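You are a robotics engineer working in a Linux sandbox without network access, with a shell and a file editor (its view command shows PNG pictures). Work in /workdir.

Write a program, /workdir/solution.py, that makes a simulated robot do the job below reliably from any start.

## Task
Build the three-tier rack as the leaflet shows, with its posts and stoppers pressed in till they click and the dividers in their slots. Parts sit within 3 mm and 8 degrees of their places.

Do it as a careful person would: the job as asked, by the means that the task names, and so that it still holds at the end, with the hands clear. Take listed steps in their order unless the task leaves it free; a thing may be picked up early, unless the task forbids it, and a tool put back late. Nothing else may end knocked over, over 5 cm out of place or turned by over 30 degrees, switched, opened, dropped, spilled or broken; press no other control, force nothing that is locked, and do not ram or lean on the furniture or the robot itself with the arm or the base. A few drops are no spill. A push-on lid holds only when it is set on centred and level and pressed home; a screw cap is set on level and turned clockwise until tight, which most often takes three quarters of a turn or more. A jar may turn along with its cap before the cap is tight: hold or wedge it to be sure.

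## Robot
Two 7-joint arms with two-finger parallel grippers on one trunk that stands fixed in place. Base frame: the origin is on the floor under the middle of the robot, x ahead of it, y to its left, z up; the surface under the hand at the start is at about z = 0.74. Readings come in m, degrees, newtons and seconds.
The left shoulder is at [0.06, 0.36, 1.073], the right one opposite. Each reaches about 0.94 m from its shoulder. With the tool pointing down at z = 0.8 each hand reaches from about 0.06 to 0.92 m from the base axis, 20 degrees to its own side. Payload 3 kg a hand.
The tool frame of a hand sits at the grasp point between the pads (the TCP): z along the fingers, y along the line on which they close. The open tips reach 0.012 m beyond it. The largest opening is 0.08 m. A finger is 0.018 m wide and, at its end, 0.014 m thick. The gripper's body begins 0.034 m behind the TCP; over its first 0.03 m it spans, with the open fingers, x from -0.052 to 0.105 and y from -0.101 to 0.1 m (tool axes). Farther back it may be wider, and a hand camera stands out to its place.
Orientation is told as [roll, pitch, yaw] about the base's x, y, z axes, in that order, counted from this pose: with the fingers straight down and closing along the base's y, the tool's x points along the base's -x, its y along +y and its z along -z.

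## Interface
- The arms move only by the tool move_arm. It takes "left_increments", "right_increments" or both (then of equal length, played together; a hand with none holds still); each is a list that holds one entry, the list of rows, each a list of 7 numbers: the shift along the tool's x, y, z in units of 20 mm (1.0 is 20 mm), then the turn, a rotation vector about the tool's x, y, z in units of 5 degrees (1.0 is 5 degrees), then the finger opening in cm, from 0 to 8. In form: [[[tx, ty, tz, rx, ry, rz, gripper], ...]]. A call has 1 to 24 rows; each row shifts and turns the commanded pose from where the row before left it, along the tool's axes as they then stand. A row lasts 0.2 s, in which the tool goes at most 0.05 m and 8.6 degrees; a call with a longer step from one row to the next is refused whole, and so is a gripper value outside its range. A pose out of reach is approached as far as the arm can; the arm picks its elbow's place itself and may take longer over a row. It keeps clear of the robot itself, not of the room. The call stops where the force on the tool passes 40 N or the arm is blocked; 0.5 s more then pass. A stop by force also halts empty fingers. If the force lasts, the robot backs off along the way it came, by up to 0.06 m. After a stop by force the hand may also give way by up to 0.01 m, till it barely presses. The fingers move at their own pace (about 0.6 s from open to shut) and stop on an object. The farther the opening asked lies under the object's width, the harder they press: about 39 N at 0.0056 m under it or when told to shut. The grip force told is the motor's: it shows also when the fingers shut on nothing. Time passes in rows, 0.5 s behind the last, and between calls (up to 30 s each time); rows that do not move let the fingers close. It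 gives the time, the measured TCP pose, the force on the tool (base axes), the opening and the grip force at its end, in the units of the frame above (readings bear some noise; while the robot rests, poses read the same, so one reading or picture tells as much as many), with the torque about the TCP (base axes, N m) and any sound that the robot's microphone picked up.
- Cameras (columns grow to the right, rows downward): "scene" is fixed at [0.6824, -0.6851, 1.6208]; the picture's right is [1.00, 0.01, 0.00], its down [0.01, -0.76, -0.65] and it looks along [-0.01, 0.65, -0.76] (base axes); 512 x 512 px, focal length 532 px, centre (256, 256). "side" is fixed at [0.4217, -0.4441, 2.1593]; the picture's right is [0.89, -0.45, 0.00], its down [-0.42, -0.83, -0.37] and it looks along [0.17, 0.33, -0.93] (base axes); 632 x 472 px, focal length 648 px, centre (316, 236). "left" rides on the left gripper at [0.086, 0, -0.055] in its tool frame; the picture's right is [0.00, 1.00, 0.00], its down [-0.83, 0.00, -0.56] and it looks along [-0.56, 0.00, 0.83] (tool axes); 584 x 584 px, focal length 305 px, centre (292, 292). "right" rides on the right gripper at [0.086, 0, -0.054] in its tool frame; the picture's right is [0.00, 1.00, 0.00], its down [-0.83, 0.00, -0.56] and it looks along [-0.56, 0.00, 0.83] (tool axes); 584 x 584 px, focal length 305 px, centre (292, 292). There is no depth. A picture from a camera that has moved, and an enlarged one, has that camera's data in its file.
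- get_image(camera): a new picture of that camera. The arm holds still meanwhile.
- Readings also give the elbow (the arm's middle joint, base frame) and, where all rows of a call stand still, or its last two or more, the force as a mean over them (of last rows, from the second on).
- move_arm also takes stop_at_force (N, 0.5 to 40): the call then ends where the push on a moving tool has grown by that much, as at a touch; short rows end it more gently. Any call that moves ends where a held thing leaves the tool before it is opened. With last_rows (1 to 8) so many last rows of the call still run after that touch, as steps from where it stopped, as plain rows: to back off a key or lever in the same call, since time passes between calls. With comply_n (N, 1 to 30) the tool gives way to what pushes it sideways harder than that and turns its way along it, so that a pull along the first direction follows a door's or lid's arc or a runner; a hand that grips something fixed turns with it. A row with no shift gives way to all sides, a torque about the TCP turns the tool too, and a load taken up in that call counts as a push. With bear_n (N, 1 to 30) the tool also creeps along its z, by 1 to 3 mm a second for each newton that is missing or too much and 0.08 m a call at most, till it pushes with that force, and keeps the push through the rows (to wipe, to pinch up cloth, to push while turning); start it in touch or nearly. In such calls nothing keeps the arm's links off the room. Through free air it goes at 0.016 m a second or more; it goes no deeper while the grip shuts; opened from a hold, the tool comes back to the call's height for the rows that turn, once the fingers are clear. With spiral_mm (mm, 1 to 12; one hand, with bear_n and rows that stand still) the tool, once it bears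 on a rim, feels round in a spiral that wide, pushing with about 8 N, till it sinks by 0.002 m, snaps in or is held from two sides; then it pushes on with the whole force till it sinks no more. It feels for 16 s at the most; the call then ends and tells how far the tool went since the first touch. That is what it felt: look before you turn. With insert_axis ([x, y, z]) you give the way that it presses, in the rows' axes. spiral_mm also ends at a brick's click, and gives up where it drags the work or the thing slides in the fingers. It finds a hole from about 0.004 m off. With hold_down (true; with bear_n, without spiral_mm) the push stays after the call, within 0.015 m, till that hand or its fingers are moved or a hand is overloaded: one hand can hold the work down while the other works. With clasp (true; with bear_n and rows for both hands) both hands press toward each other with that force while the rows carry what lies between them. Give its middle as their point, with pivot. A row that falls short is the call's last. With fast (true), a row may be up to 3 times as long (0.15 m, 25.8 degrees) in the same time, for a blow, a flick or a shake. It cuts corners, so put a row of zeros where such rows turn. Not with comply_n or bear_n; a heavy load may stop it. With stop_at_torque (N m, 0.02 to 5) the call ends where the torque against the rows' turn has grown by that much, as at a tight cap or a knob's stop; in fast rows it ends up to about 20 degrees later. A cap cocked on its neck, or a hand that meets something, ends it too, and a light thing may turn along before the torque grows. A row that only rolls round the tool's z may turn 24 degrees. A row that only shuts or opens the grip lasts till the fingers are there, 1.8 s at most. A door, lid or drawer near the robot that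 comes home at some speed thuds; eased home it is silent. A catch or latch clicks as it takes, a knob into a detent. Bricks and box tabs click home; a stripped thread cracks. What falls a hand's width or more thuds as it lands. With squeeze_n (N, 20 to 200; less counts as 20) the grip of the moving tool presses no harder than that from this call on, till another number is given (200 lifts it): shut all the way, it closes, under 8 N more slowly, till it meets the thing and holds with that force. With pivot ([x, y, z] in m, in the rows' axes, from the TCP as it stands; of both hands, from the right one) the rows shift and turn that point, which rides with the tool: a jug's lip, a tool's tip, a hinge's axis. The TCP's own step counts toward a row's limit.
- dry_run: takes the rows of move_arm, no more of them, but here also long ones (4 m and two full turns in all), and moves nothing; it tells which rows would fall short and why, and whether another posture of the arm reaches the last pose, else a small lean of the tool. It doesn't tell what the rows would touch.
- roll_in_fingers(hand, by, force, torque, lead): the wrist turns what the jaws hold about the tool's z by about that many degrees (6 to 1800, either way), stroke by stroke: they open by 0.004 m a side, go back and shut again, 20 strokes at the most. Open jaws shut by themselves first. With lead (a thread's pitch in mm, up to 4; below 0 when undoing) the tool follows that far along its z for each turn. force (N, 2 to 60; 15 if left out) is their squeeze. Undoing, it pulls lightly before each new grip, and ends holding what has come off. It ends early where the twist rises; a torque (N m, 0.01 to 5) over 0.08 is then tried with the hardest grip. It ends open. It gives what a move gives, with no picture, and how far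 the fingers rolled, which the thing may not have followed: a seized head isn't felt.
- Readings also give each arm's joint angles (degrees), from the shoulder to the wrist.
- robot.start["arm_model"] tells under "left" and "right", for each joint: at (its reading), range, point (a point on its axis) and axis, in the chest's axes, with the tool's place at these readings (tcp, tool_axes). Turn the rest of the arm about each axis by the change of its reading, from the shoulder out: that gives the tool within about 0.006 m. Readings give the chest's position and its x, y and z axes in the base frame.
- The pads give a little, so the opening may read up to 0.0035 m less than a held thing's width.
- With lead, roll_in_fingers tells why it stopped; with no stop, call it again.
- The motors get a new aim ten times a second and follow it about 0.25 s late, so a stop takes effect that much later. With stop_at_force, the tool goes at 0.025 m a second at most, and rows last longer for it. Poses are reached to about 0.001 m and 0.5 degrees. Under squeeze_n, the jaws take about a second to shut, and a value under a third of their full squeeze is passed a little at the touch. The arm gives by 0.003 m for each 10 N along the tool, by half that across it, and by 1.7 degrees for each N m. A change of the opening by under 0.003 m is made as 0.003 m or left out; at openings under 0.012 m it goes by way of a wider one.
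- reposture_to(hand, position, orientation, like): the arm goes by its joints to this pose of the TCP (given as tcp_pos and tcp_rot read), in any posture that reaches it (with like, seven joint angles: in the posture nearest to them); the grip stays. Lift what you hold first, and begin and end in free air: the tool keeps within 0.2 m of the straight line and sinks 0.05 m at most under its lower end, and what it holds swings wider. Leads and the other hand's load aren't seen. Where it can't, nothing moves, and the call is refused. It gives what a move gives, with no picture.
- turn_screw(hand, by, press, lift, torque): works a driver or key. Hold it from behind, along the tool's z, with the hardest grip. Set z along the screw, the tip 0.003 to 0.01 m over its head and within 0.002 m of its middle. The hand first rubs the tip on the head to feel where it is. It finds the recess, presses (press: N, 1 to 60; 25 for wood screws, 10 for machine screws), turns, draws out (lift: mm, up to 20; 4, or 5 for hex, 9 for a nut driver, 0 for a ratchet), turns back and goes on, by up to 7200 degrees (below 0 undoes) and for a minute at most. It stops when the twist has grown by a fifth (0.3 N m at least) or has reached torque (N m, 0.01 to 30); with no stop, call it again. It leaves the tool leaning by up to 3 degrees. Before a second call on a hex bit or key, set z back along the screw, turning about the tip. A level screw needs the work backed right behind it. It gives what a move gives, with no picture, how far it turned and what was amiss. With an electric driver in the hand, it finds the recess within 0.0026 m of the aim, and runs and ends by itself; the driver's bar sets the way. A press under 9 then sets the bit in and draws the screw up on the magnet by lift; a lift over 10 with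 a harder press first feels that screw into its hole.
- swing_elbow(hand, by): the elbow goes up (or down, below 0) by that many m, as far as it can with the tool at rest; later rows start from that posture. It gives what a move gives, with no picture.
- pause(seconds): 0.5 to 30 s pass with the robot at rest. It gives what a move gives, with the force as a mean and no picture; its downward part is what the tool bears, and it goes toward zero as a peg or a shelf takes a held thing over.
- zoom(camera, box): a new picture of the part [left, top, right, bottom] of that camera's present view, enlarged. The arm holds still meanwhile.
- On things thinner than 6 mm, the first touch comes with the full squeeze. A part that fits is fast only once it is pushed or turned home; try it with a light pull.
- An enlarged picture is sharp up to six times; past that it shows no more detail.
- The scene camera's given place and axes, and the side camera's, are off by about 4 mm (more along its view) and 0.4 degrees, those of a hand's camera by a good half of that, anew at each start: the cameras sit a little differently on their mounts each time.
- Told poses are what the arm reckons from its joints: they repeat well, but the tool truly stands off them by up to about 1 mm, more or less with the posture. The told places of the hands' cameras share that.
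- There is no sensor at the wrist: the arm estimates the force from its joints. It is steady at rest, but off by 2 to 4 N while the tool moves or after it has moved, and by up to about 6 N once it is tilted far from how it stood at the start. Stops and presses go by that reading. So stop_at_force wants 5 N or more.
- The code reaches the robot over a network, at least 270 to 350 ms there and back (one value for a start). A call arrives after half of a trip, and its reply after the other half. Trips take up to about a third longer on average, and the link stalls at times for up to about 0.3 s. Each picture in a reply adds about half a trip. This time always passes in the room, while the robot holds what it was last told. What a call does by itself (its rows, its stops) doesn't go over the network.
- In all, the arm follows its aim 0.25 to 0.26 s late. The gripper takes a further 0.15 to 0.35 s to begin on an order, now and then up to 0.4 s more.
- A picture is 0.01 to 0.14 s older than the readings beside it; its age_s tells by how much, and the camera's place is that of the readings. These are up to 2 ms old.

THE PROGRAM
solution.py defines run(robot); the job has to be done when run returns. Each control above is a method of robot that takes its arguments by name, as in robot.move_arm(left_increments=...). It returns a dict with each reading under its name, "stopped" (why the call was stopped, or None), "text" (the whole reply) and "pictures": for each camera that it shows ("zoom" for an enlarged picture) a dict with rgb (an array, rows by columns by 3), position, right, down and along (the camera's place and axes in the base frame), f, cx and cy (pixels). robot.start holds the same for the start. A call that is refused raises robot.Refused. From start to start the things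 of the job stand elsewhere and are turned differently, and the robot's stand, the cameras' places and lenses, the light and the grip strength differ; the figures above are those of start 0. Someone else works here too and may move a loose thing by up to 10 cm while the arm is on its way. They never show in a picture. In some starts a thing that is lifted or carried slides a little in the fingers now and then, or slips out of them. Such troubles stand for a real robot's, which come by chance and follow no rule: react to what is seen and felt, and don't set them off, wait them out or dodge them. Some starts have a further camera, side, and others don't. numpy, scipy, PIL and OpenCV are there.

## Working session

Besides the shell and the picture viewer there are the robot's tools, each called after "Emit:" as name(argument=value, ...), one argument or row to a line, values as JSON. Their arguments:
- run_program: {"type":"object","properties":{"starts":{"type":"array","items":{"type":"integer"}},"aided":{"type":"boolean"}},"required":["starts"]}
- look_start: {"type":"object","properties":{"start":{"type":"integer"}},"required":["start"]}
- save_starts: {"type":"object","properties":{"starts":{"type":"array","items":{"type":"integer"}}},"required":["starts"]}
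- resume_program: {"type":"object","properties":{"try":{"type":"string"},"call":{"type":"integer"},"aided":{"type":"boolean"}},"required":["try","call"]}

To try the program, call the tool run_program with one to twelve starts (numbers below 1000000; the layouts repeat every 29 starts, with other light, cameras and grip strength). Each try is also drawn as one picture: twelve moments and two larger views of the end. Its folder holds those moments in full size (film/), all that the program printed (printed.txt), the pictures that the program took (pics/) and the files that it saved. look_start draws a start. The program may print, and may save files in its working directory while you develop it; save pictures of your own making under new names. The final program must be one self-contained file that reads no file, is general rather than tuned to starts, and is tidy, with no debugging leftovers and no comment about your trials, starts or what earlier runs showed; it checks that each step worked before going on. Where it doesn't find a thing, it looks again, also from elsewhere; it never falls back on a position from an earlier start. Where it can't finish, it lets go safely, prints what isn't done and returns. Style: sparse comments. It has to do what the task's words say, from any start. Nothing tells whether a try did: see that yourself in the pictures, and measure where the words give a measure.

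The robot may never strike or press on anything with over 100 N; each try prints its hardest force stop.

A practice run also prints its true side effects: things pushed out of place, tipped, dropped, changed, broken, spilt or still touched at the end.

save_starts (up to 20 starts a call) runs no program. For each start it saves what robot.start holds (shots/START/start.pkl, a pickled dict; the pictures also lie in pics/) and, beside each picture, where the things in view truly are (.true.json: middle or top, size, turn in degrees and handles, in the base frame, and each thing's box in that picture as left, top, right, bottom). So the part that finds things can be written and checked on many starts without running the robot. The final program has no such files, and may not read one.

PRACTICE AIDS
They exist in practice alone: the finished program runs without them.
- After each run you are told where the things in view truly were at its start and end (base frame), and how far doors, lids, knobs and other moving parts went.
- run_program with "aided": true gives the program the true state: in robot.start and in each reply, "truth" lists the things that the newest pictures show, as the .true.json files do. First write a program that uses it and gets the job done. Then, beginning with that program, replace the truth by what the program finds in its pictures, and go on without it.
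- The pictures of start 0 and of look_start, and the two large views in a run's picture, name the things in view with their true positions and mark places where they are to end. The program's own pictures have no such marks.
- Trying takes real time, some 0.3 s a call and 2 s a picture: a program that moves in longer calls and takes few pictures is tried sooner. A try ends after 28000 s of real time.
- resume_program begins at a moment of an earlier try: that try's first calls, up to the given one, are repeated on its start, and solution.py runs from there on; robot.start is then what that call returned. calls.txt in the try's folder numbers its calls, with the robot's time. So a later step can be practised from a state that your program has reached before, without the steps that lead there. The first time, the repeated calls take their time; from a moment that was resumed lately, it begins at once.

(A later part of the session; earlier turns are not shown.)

View /workdir/pics/a.png

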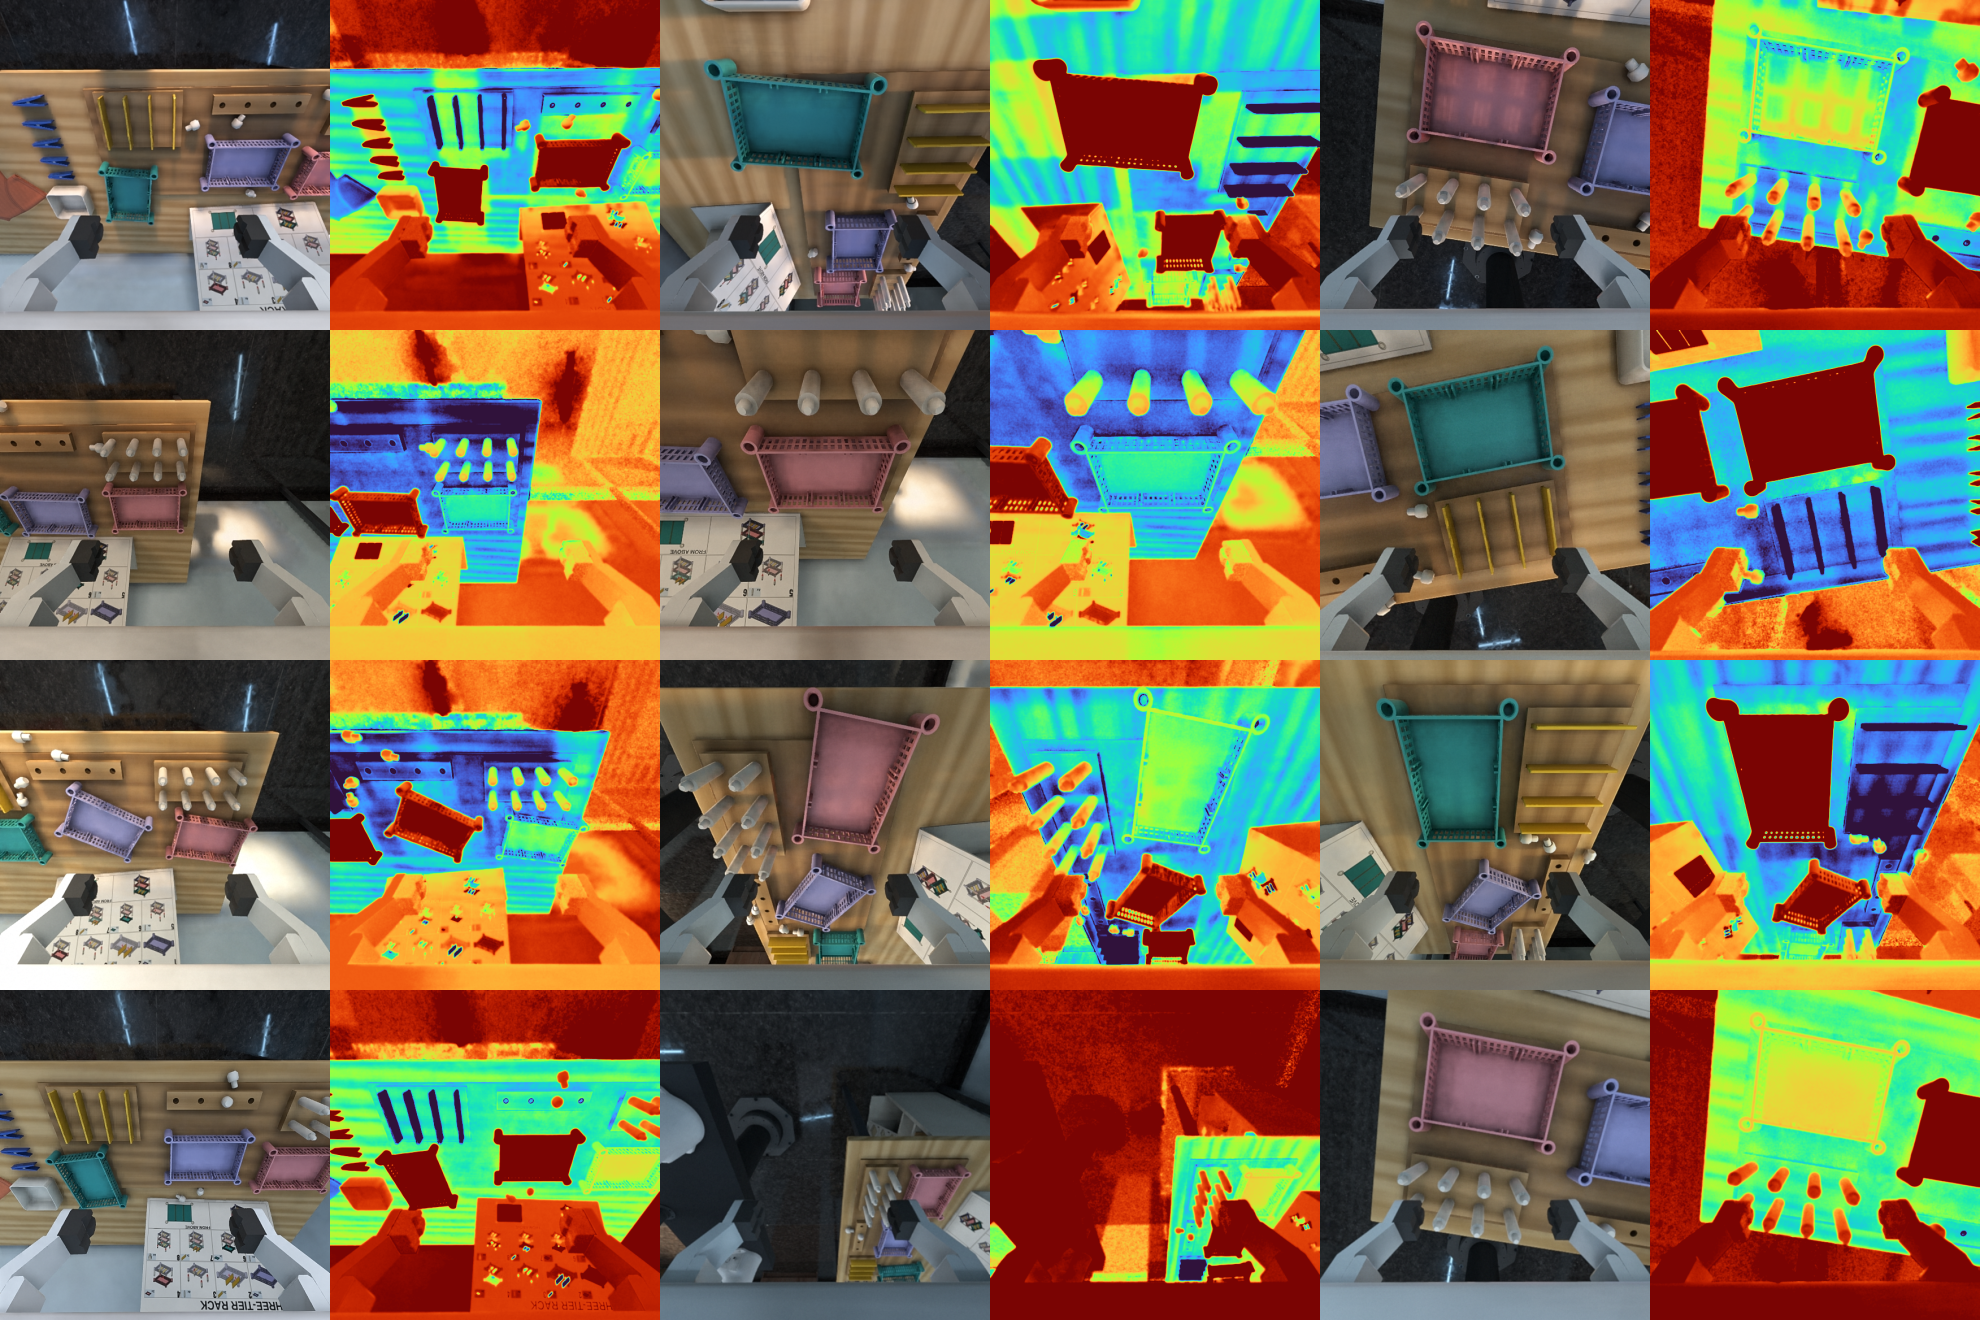

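```bash
cd /workdir && ls && cat probe5.py && cat vis.py && cat mont.py && cat tab.py
```

```text
lib0.py
mont.py
pics
probe1.py
probe2.py
probe3.py
probe4.py
probe5.py
runs
shots
solution.py
src
start0
t1.py
tab.py
vis.py
import numpy as np
from scipy.spatial.transform import Rotation
DOWN=np.diag([-1.,1.,-1.])
def frame(q):
    T=np.eye(4); T[:3,:3]=Rotation.from_euler('ZXY',q[3:],degrees=True).as_matrix()@DOWN; T[:3,3]=q[:3]; return T
def stretch(q,sh):
    T=frame(q); z=T[:3,2]; d=sh-(T[:3,3]-0.207*z); h=d@z
    return np.hypot(np.linalg.norm(d-h*z)-0.088,h)
def rows(qs,g):
    out=[]
    for a,b in zip(qs,qs[1:]):
        D=np.linalg.inv(frame(a))@frame(b)
        out.append([*(D[:3,3]/0.02),*(Rotation.from_matrix(D[:3,:3]).as_rotvec(degrees=True)/5),g])
    return np.array(out).tolist()
def lerp(a,b,n): return [a+(b-a)*k/n for k in range(n+1)]
def steps(a,b): return max(1,int(np.ceil(max(np.linalg.norm(a[:3]-b[:3])/0.045,np.linalg.norm(a[3:]-b[3:])/8.2))))
def run(robot):
    st=robot.start; q={}; SH={'left':np.array([.06,.36,1.073]),'right':np.array([.06,-.36,1.073])}
    for s in SH: q[s]=np.array([*st[s+'_tcp_pos'],0,0,0.])
    def both(t):
        n=max(steps(q[s],t[s]) for s in t); R={s:rows(lerp(q[s],t[s],n),8) for s in t}
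        for i in range(0,n,24): o=robot.move_arm(**{s+'_increments':[R[s][i:i+24]] for s in t})
        q.update(t); print(o['stopped'],[(np.round(t[s],3),o[s+'_tcp_pos'],o[s+'_joint angles']) for s in t])
        for s in t: robot.get_image(camera=s)
    def aim(s,P,yaw,pitch,dist):
        a=np.array([0,0,0,yaw,0,pitch],float); R=frame(a)[:3,:3]
        a[:3]=np.array(P)-R@(np.array([.086,0,-.055])+dist*np.array([-.37,0,.93]))
        a[2]=max(a[2],0.94)
        while stretch(a,SH[s])>0.685: a[:2]-=0.005*(a[:2]-SH[s][:2])/np.linalg.norm(a[:2]-SH[s][:2])
        return a
    tr={t['name'].split()[0]:np.array(t['centre']) for t in st['truth'] if 'tray' in t['name']}
    both({'left':np.array([.56,.2,1.1,0,0,0]),'right':np.array([.56,-.26,1.1,0,0,0])})
    P={'left':tr['pink'],'right':tr['teal']}; sg={'left':-1,'right':1}
    for yaw,pitch,dist,back in((0,-15,.26,0.04),(90,0,.27,0.04),(170,25,.27,0.04)):
        both({s:aim(s,P[s]-[back,0,0],sg[s]*yaw,pitch,dist) for s in P})
    both({'left':np.array([.45,.45,1.1,-90,0,0]),'right':aim('right',tr['lavender'],170,25,.33)})
    if abs(st['left_tcp_pos'][0]-0.5693)<1e-3:
        both({'left':np.array([.5,.4,1.05,0,0,0]),'right':np.array([.45,-.5,1.1,0,0,0])})
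        first=True
        for z,yaw,pitch in((.85,-25,0),(.85,-25,-30),(.85,-25,-45),(1.01,-25,-45),(1.01,-25,-70),(1.01,-25,-90),(1.01,-70,-90),(1.01,-205,60),(1.01,-205,90),(.77,-205,45),(.77,40,45)):
            res=[]
            for lim in(.66,.69,.70,.71,.716):
                a=np.array([.5,.2,z,yaw,0,pitch]); d=np.array([np.cos(-.45),np.sin(-.45)]); a[:2]=SH['left'][:2]+d*.5
                while stretch(a,SH['left'])<lim: a[:2]+=0.001*d
                o=robot.dry_run(left_increments=[rows(lerp(q['left'],a,8),8)])
                if first: print(o); first=False
                res.append((lim,round(np.linalg.norm(a[:2]-SH['left'][:2]),3),o['text'][:200]))
            print(z,yaw,pitch); [print('   ',r) for r in res]
import json,numpy as np,cv2
from PIL import Image
def load(path):
    p={k:(np.array(v) if isinstance(v,list) else v) for k,v in json.load(open(path.replace('.png','.json'))).items()}
    p['rgb']=np.array(Image.open(path).convert('RGB')); return p
def proj(p,P):
    d=np.asarray(P,float)-p['position']; z=d@p['along']
    return np.stack([p['cx']+p['f']*(d@p['right'])/z, p['cy']+p['f']*(d@p['down'])/z],-1)
def ray(p,u,v):
    return p['along']+p['right']*(u-p['cx'])/p['f']+p['down']*(v-p['cy'])/p['f']
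def onz(p,u,v,z):
    r=ray(p,u,v); return p['position']+r*(z-p['position'][2])/r[2]
def rect(p,o,a,b,na,nb,res,grid=0.005):
    # plane o + i*res*a + j*res*b
    i,j=np.meshgrid(np.arange(na)-na//2,np.arange(nb)-nb//2)
    P=np.array(o)+res*(i[...,None]*np.array(a)+j[...,None]*np.array(b))
    uv=(proj(p,P)-0.5).astype(np.float32)
    im=cv2.remap(p['rgb'],uv[...,0],uv[...,1],cv2.INTER_CUBIC)
    if grid:
        ov=im.copy()
        n=int(max(na,nb)*res/grid/2)+1
        for k in range(-n,n+1):
            x=int(round(na//2+k*grid/res));y=int(round(nb//2+k*grid/res))
            cv2.line(ov,(x,0),(x,nb),(255,255,0) if k else (255,0,0),1);cv2.line(ov,(0,y),(na,y),(255,255,0) if k else (255,0,0),1)
        im=cv2.addWeighted(im,0.65,ov,0.35,0)
        for k in range(-n,n+1):
            x=int(round(na//2+k*grid/res));y=int(round(nb//2+k*grid/res))
            cv2.putText(im,f'{k*grid*1000:.0f}',(x+2,10),0,0.35,(255,255,255));cv2.putText(im,f'{k*grid*1000:.0f}',(2,y-2),0,0.35,(255,255,255))
    return im
def save(name,ims,cols=None):
    cols=cols or len(ims)
    h=max(i.shape[0] for i in ims);w=max(i.shape[1] for i in ims)
    W=np.zeros((h*((len(ims)+cols-1)//cols),w*cols,3),np.uint8)
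    for k,i in enumerate(ims):
        if i.ndim==2: i=np.dstack([i]*3)
        W[(k//cols)*h:(k//cols)*h+i.shape[0],(k%cols)*w:(k%cols)*w+i.shape[1]]=i
    Image.fromarray(W).save(name)
import sys
from PIL import Image
# mont.py out cols scale [r] files...
out,cols,sc=sys.argv[1],int(sys.argv[2]),float(sys.argv[3]); fs=sys.argv[4:]
rot=False
if fs[0]=='r': rot=True; fs=fs[1:]
from PIL import ImageDraw
ims=[Image.open(f).convert('RGB') for f in fs]
w=int(max(i.size[0] for i in ims)*sc);h=int(max(i.size[1] for i in ims)*sc)
W=Image.new('RGB',(w*cols,h*((len(ims)+cols-1)//cols)))
for k,i in enumerate(ims):
    if rot: i=i.rotate(180)
    i=i.resize((int(i.size[0]*sc),int(i.size[1]*sc)),Image.LANCZOS)
    ImageDraw.Draw(i).text((3,3),fs[k].split('/')[-1],fill=(255,255,0))
    W.paste(i,((k%cols)*w,(k//cols)*h))
W.save(out)
import json,glob,pickle,sys
import numpy as np
for s in range(29):
    th={}
    for f in glob.glob(f'shots/{s}/pics/*.true.json'):
        for t in json.load(open(f))['things']:
            th[(t['name'],tuple(t['centre']))]=t
    d=pickle.load(open(f'shots/{s}/start.pkl','rb'))
    print('START',s,list(d['pictures']),'L',d['left_tcp_pos'],d['left_tcp_rot'],'R',d['right_tcp_pos'],d['right_tcp_rot'],'chest',d['chest position'], 'f',d['pictures']['left']['f'],d['pictures']['right']['f'])
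    print('   ',' | '.join(f"{k[0].split()[0]} {t['centre']} {t['yaw']}" for k,t in sorted(th.items()) if 'tray' in k[0]))
    print('    stop',' | '.join(f"{t['centre']} {t['yaw']} t{t['tilt']}" for k,t in sorted(th.items()) if 'stopper' in k[0]))
    P=np.array([t['centre'] for k,t in th.items() if 'post' in k[0]]);D=np.array([t['centre'] for k,t in th.items() if 'divider' in k[0]])
    print('    posts',len(P),P.mean(0).round(3),{t['yaw'] for k,t in th.items() if 'post' in k[0]},'div',len(D),D.mean(0).round(3),{t['yaw'] for k,t in th.items() if 'divider' in k[0]}, {k[0] for k in th if not any(w in k[0] for w in ('post','tray','divider','stopper'))})
```

Emit:
look_start(
  start=21,
)

```text
t: 0.0
left_tcp_pos: [0.6526, 0.2288, 1.0192]
left_tcp_rot: [0.0, 0.1, 0.1]
left_force: [0.0, 0.0, 0.0]
left_wrist_torque: [0.0, 0.0, 0.0]
left_grip_width: 0.0799
left_grasp_force: 0.0
left_joint angles: [8.2, 12.9, 4.5, 109.5, -1.2, 57.6, 13.4]
left_elbow: [0.208, 0.3322, 1.3631]
right_tcp_pos: [0.5314, -0.2434, 1.049]
right_tcp_rot: [0.0, 0.1, 0.0]
right_force: [0.0, 0.0, 0.0]
right_wrist_torque: [0.0, 0.0, 0.0]
right_grip_width: 0.0799
right_grasp_force: 0.0
right_joint angles: [8.1, -9.1, 5.7, 132.4, 1.1, 56.7, 13.1]
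right_elbow: [0.0899, -0.3481, 1.3981]
chest position: [0.0002, -0.0001, 1.0729]
chest axes: [[1.0, 0.0, 0.0], [0.0, 1.0, 0.0], [0.0, 0.0, 1.0]]
pictures: runs/008_start21/pics/000_scene.png, runs/008_start21/pics/000_right.png, runs/008_start21/pics/000_left.png, runs/008_start21/pics/000_side.png
```

View /workdir/runs/008_start21/pics/000_scene.png

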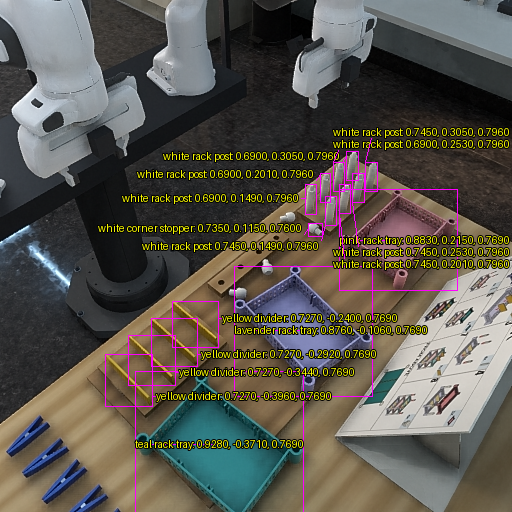

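View /workdir/runs/008_start21/pics/000_side.png

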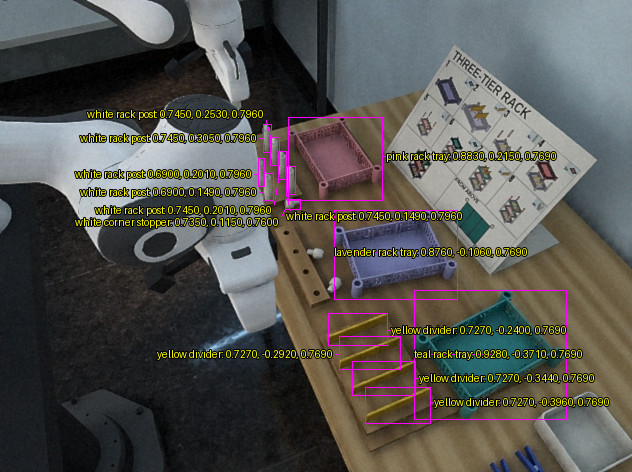

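```bash
cd /workdir && python tab.py | grep -v START | cut -c1-200
```

```text
    lavender [0.77, 0.014, 0.769] -90.0 | pink [0.874, 0.336, 0.769] 172.0 | teal [0.815, -0.251, 0.769] -90.0
    stop [0.581, -0.029, 0.76] -13.0 t90
    posts 8 [0.641 0.29  0.796] {-180.0} div 4 [ 0.653 -0.255  0.769] {-90.0} set()
    lavender [0.839, -0.089, 0.769] -91.0 | pink [0.886, 0.22, 0.769] -76.0 | teal [0.88, -0.355, 0.769] -91.0
    stop [0.703, -0.208, 0.76] 41.0 t90
    posts 8 [0.716 0.19  0.796] {179.0} div 4 [ 0.716 -0.355  0.769] {-91.0} set()
    lavender [0.828, 0.001, 0.769] -58.0 | pink [0.883, 0.343, 0.769] 172.0 | teal [0.84, -0.265, 0.769] -90.0
    stop [0.754, 0.221, 0.76] 94.0 t90
    posts 8 [0.668 0.277 0.796] {180.0} div 4 [ 0.677 -0.268  0.769] {-90.0} set()
    lavender [0.753, -0.122, 0.769] 81.0 | pink [0.769, 0.137, 0.769] -90.0 | teal [0.773, -0.393, 0.769] -90.0
    stop [0.583, -0.006, 0.76] 146.0 t90
    posts 8 [0.603 0.15  0.796] {180.0} div 4 [ 0.609 -0.395  0.769] {-90.0} set()
    lavender [0.734, -0.05, 0.769] -89.0 | pink [0.77, 0.215, 0.769] -89.0 | teal [0.853, -0.37, 0.769] -5.0
    stop [0.63, -0.196, 0.76] -64.0 t90
    posts 8 [0.604 0.226 0.796] {-179.0} div 4 [ 0.619 -0.319  0.769] {-89.0} set()
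    lavender [0.735, -0.071, 0.769] -90.0 | pink [0.775, 0.193, 0.769] -90.0 | teal [0.779, -0.337, 0.769] -90.0
    stop [0.618, -0.026, 0.76] 73.0 t90
    posts 8 [0.609 0.206 0.796] {180.0} div 4 [ 0.616 -0.339  0.769] {-90.0} set()
    lavender [0.813, -0.065, 0.769] 89.0 | pink [0.777, 0.226, 0.769] -89.0 | teal [0.789, -0.304, 0.769] -89.0
    stop [0.625, 0.041, 0.76] 76.0 t90
    posts 8 [0.611 0.236 0.796] {-179.0} div 4 [ 0.626 -0.309  0.769] {-89.0} set()
    lavender [0.746, -0.049, 0.769] -93.0 | pink [0.797, 0.214, 0.769] -93.0 | teal [0.778, -0.316, 0.769] -93.0
    stop [0.606, 0.104, 0.76] 27.0 t90
    posts 8 [0.632 0.235 0.796] {177.0} div 4 [ 0.615 -0.31   0.769] {-93.0} set()
    lavender [0.785, -0.053, 0.769] -111.0 | pink [0.834, 0.299, 0.769] 12.0 | teal [0.79, -0.315, 0.769] -90.0
    stop [0.583, -0.194, 0.76] 86.0 t90
    posts 8 [0.617 0.227 0.796] {180.0} div 4 [ 0.627 -0.318  0.769] {-90.0} set()
    lavender [0.745, 0.001, 0.769] -176.0 | pink [0.782, 0.277, 0.769] -89.0 | teal [0.795, -0.253, 0.769] -89.0
    stop [0.628, 0.147, 0.76] -151.0 t90
    posts 8 [0.616 0.288 0.796] {-179.0} div 4 [ 0.632 -0.258  0.769] {-89.0} set()
    lavender [0.785, -0.059, 0.769] 78.0 | pink [0.8, 0.221, 0.769] -91.0 | teal [0.857, -0.376, 0.769] 179.0
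    stop [0.566, -0.18, 0.76] 49.0 t90
    posts 8 [0.634 0.236 0.796] {179.0} div 4 [ 0.634 -0.309  0.769] {-91.0} set()
    lavender [0.783, -0.067, 0.769] -91.0 | pink [0.813, 0.199, 0.769] 90.0 | teal [0.822, -0.333, 0.769] -91.0
    stop [0.675, 0.069, 0.76] -178.0 t90
    posts 8 [0.662 0.213 0.796] {179.0} div 4 [ 0.659 -0.332  0.769] {-91.0} set()
    lavender [0.773, -0.015, 0.769] -80.0 | pink [0.783, 0.265, 0.769] -90.0 | teal [0.814, -0.357, 0.769] -177.0
    stop [0.539, 0.199, 0.751] 179.0 t90
    posts 8 [0.617 0.277 0.796] {180.0} div 4 [ 0.627 -0.268  0.769] {-90.0} set()
    lavender [0.805, -0.123, 0.769] -92.0 | pink [0.788, 0.148, 0.769] -89.0 | teal [0.801, -0.381, 0.769] -89.0
    stop [0.61, 0.041, 0.76] -94.0 t90
    posts 8 [0.622 0.158 0.796] {-179.0} div 4 [ 0.638 -0.386  0.769] {-89.0} set()
    lavender [0.768, -0.006, 0.769] -88.0 | pink [0.802, 0.254, 0.769] 99.0 | teal [0.788, -0.307, 0.769] -91.0
    stop [0.634, -0.191, 0.76] -100.0 t90
    posts 8 [0.625 0.238 0.796] {179.0} div 4 [ 0.625 -0.307  0.769] {-91.0} set()
    lavender [0.742, -0.076, 0.769] -95.0 | pink [0.795, 0.204, 0.769] -91.0 | teal [0.798, -0.343, 0.769] -91.0
    stop [0.854, -0.114, 0.76] -77.0 t90
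    posts 8 [0.637 0.202 0.796] {179.0} div 4 [ 0.635 -0.342  0.769] {-91.0} set()
    lavender [0.747, -0.048, 0.769] -89.0 | pink [0.79, 0.228, 0.769] 89.0 | teal [0.801, -0.325, 0.769] 85.0
    stop [0.549, 0.038, 0.753] 155.0 t104
    posts 8 [0.616 0.228 0.796] {-179.0} div 4 [ 0.633 -0.317  0.769] {-89.0} set()
    lavender [0.703, -0.024, 0.769] -92.0 | pink [0.85, 0.276, 0.769] 5.0 | teal [0.843, -0.383, 0.769] 15.0
    stop [0.859, 0.033, 0.76] 75.0 t90
    posts 8 [0.621 0.225 0.796] {-179.0} div 4 [ 0.637 -0.321  0.769] {-89.0} set()
    lavender [0.813, -0.053, 0.769] 13.0 | pink [0.837, 0.183, 0.769] -91.0 | teal [0.837, -0.347, 0.769] -91.0
    stop [0.581, -0.132, 0.75] -173.0 t72
    posts 8 [0.672 0.198 0.796] {179.0} div 4 [ 0.674 -0.348  0.769] {-91.0} set()
    lavender [0.74, 0.04, 0.769] -120.0 | pink [0.785, 0.326, 0.769] 80.0 | teal [0.79, -0.265, 0.769] -90.0
    stop [0.523, -0.097, 0.751] 178.0 t90
    posts 8 [0.617 0.277 0.796] {180.0} div 4 [ 0.627 -0.268  0.769] {-90.0} set()
    lavender [0.803, 0.065, 0.769] -89.0 | pink [0.898, 0.376, 0.769] 178.0 | teal [0.854, -0.199, 0.769] -89.0
    stop [0.649, 0.215, 0.76] -105.0 t90
    posts 8 [0.67  0.339 0.796] {-179.0} div 4 [ 0.691 -0.205  0.769] {-89.0} set()
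    lavender [0.876, -0.106, 0.769] 170.0 | pink [0.883, 0.215, 0.769] -90.0 | teal [0.928, -0.371, 0.769] -175.0
    stop [0.735, 0.115, 0.76] -6.0 t90
    posts 8 [0.718 0.227 0.796] {180.0, -180.0} div 4 [ 0.727 -0.318  0.769] {-90.0} set()
    lavender [0.745, -0.15, 0.769] -90.0 | pink [0.783, 0.115, 0.769] -90.0 | teal [0.828, -0.475, 0.769] -172.0
    stop [0.894, -0.142, 0.75] -30.0 t72
    posts 8 [0.617 0.127 0.796] {180.0} div 4 [ 0.627 -0.418  0.769] {-90.0} set()
    lavender [0.745, -0.05, 0.769] -90.0 | pink [0.783, 0.215, 0.769] -90.0 | teal [0.79, -0.315, 0.769] -90.0
    stop [0.562, 0.103, 0.76] 8.0 t90
    posts 8 [0.617 0.227 0.796] {180.0} div 4 [ 0.627 -0.318  0.769] {-90.0} set()
    lavender [0.732, -0.048, 0.769] -88.0 | pink [0.795, 0.267, 0.769] 177.0 | teal [0.785, -0.311, 0.769] -88.0
    stop [0.544, -0.214, 0.76] -172.0 t90
    posts 8 [0.597 0.226 0.796] {-178.0} div 4 [ 0.622 -0.319  0.769] {-88.0} set()
    lavender [0.734, -0.043, 0.769] -91.0 | pink [0.793, 0.291, 0.769] 1.0 | teal [0.774, -0.309, 0.769] -91.0
    stop [0.543, -0.189, 0.76] 75.0 t90
    posts 8 [0.611 0.236 0.796] {179.0} div 4 [ 0.612 -0.309  0.769] {-91.0} set()
    lavender [0.748, -0.003, 0.769] 162.0 | pink [0.768, 0.274, 0.769] -90.0 | teal [0.776, -0.308, 0.769] 98.0
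    stop [0.574, 0.04, 0.767] 126.0 t0
    posts 8 [0.602 0.287 0.796] {180.0} div 4 [ 0.61  -0.258  0.769] {-90.0} set()
    lavender [0.821, 0.002, 0.769] -18.0 | pink [0.842, 0.272, 0.769] -93.0 | teal [0.824, -0.258, 0.769] -93.0
    stop [0.607, -0.094, 0.76] 97.0 t90
    posts 8 [0.677 0.292 0.796] {177.0} div 4 [ 0.662 -0.253  0.769] {-93.0} set()
    lavender [0.862, 0.063, 0.769] -39.0 | pink [0.883, 0.333, 0.769] -92.0 | teal [0.875, -0.197, 0.769] -92.0
    stop [0.683, 0.202, 0.76] -19.0 t90
    posts 8 [0.718 0.349 0.796] {178.0} div 4 [ 0.712 -0.196  0.769] {-92.0} set()
```

```bash
cd /workdir && ls runs/004_start23/pics | head -80 | tr '\n' ' '; cat runs/004_start23/pics/004_zoom.json 2>/dev/null; python mont.py /tmp/m.png 3 0.75 r runs/004_start23/pics/004_*.png runs/004_start23/pics/011_*.png runs/004_start23/pics/012_*.png runs/004_start23/pics/039_*.png runs/004_start23/pics/046_*.png runs/006_start23/pics/049_*.png
```

```text
000_left.json 000_left.png 000_right.json 000_right.png 000_scene.json 000_scene.png 000_side.json 000_side.png 003_right.json 003_right.png 004_zoom.json 004_zoom.png 005_zoom.json 005_zoom.png 007_zoom.json 007_zoom.png 010_right.json 010_right.png 011_zoom.json 011_zoom.png 012_zoom.json 012_zoom.png 016_right.json 016_right.png 017_zoom.json 017_zoom.png 018_zoom.json 018_zoom.png 022_right.json 022_right.png 023_zoom.json 023_zoom.png 024_zoom.json 024_zoom.png 028_right.json 028_right.png 029_zoom.json 029_zoom.png 035_left.json 035_left.png 036_zoom.json 036_zoom.png 038_zoom.json 038_zoom.png 039_zoom.json 039_zoom.png 045_left.json 045_left.png 046_zoom.json 046_zoom.png 051_left.json 051_left.png 052_zoom.json 052_zoom.png {"position": [0.6433, -0.0657, 1.0287], "right": [0.002, 1.0, 0.0015], "down": [0.9986, -0.0021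, 0.0537], "along": [0.0538, 0.0013, -0.9986], "f": 1783.8, "cx": 911.0, "cy": 146.0, "age_s": 0.022}
```

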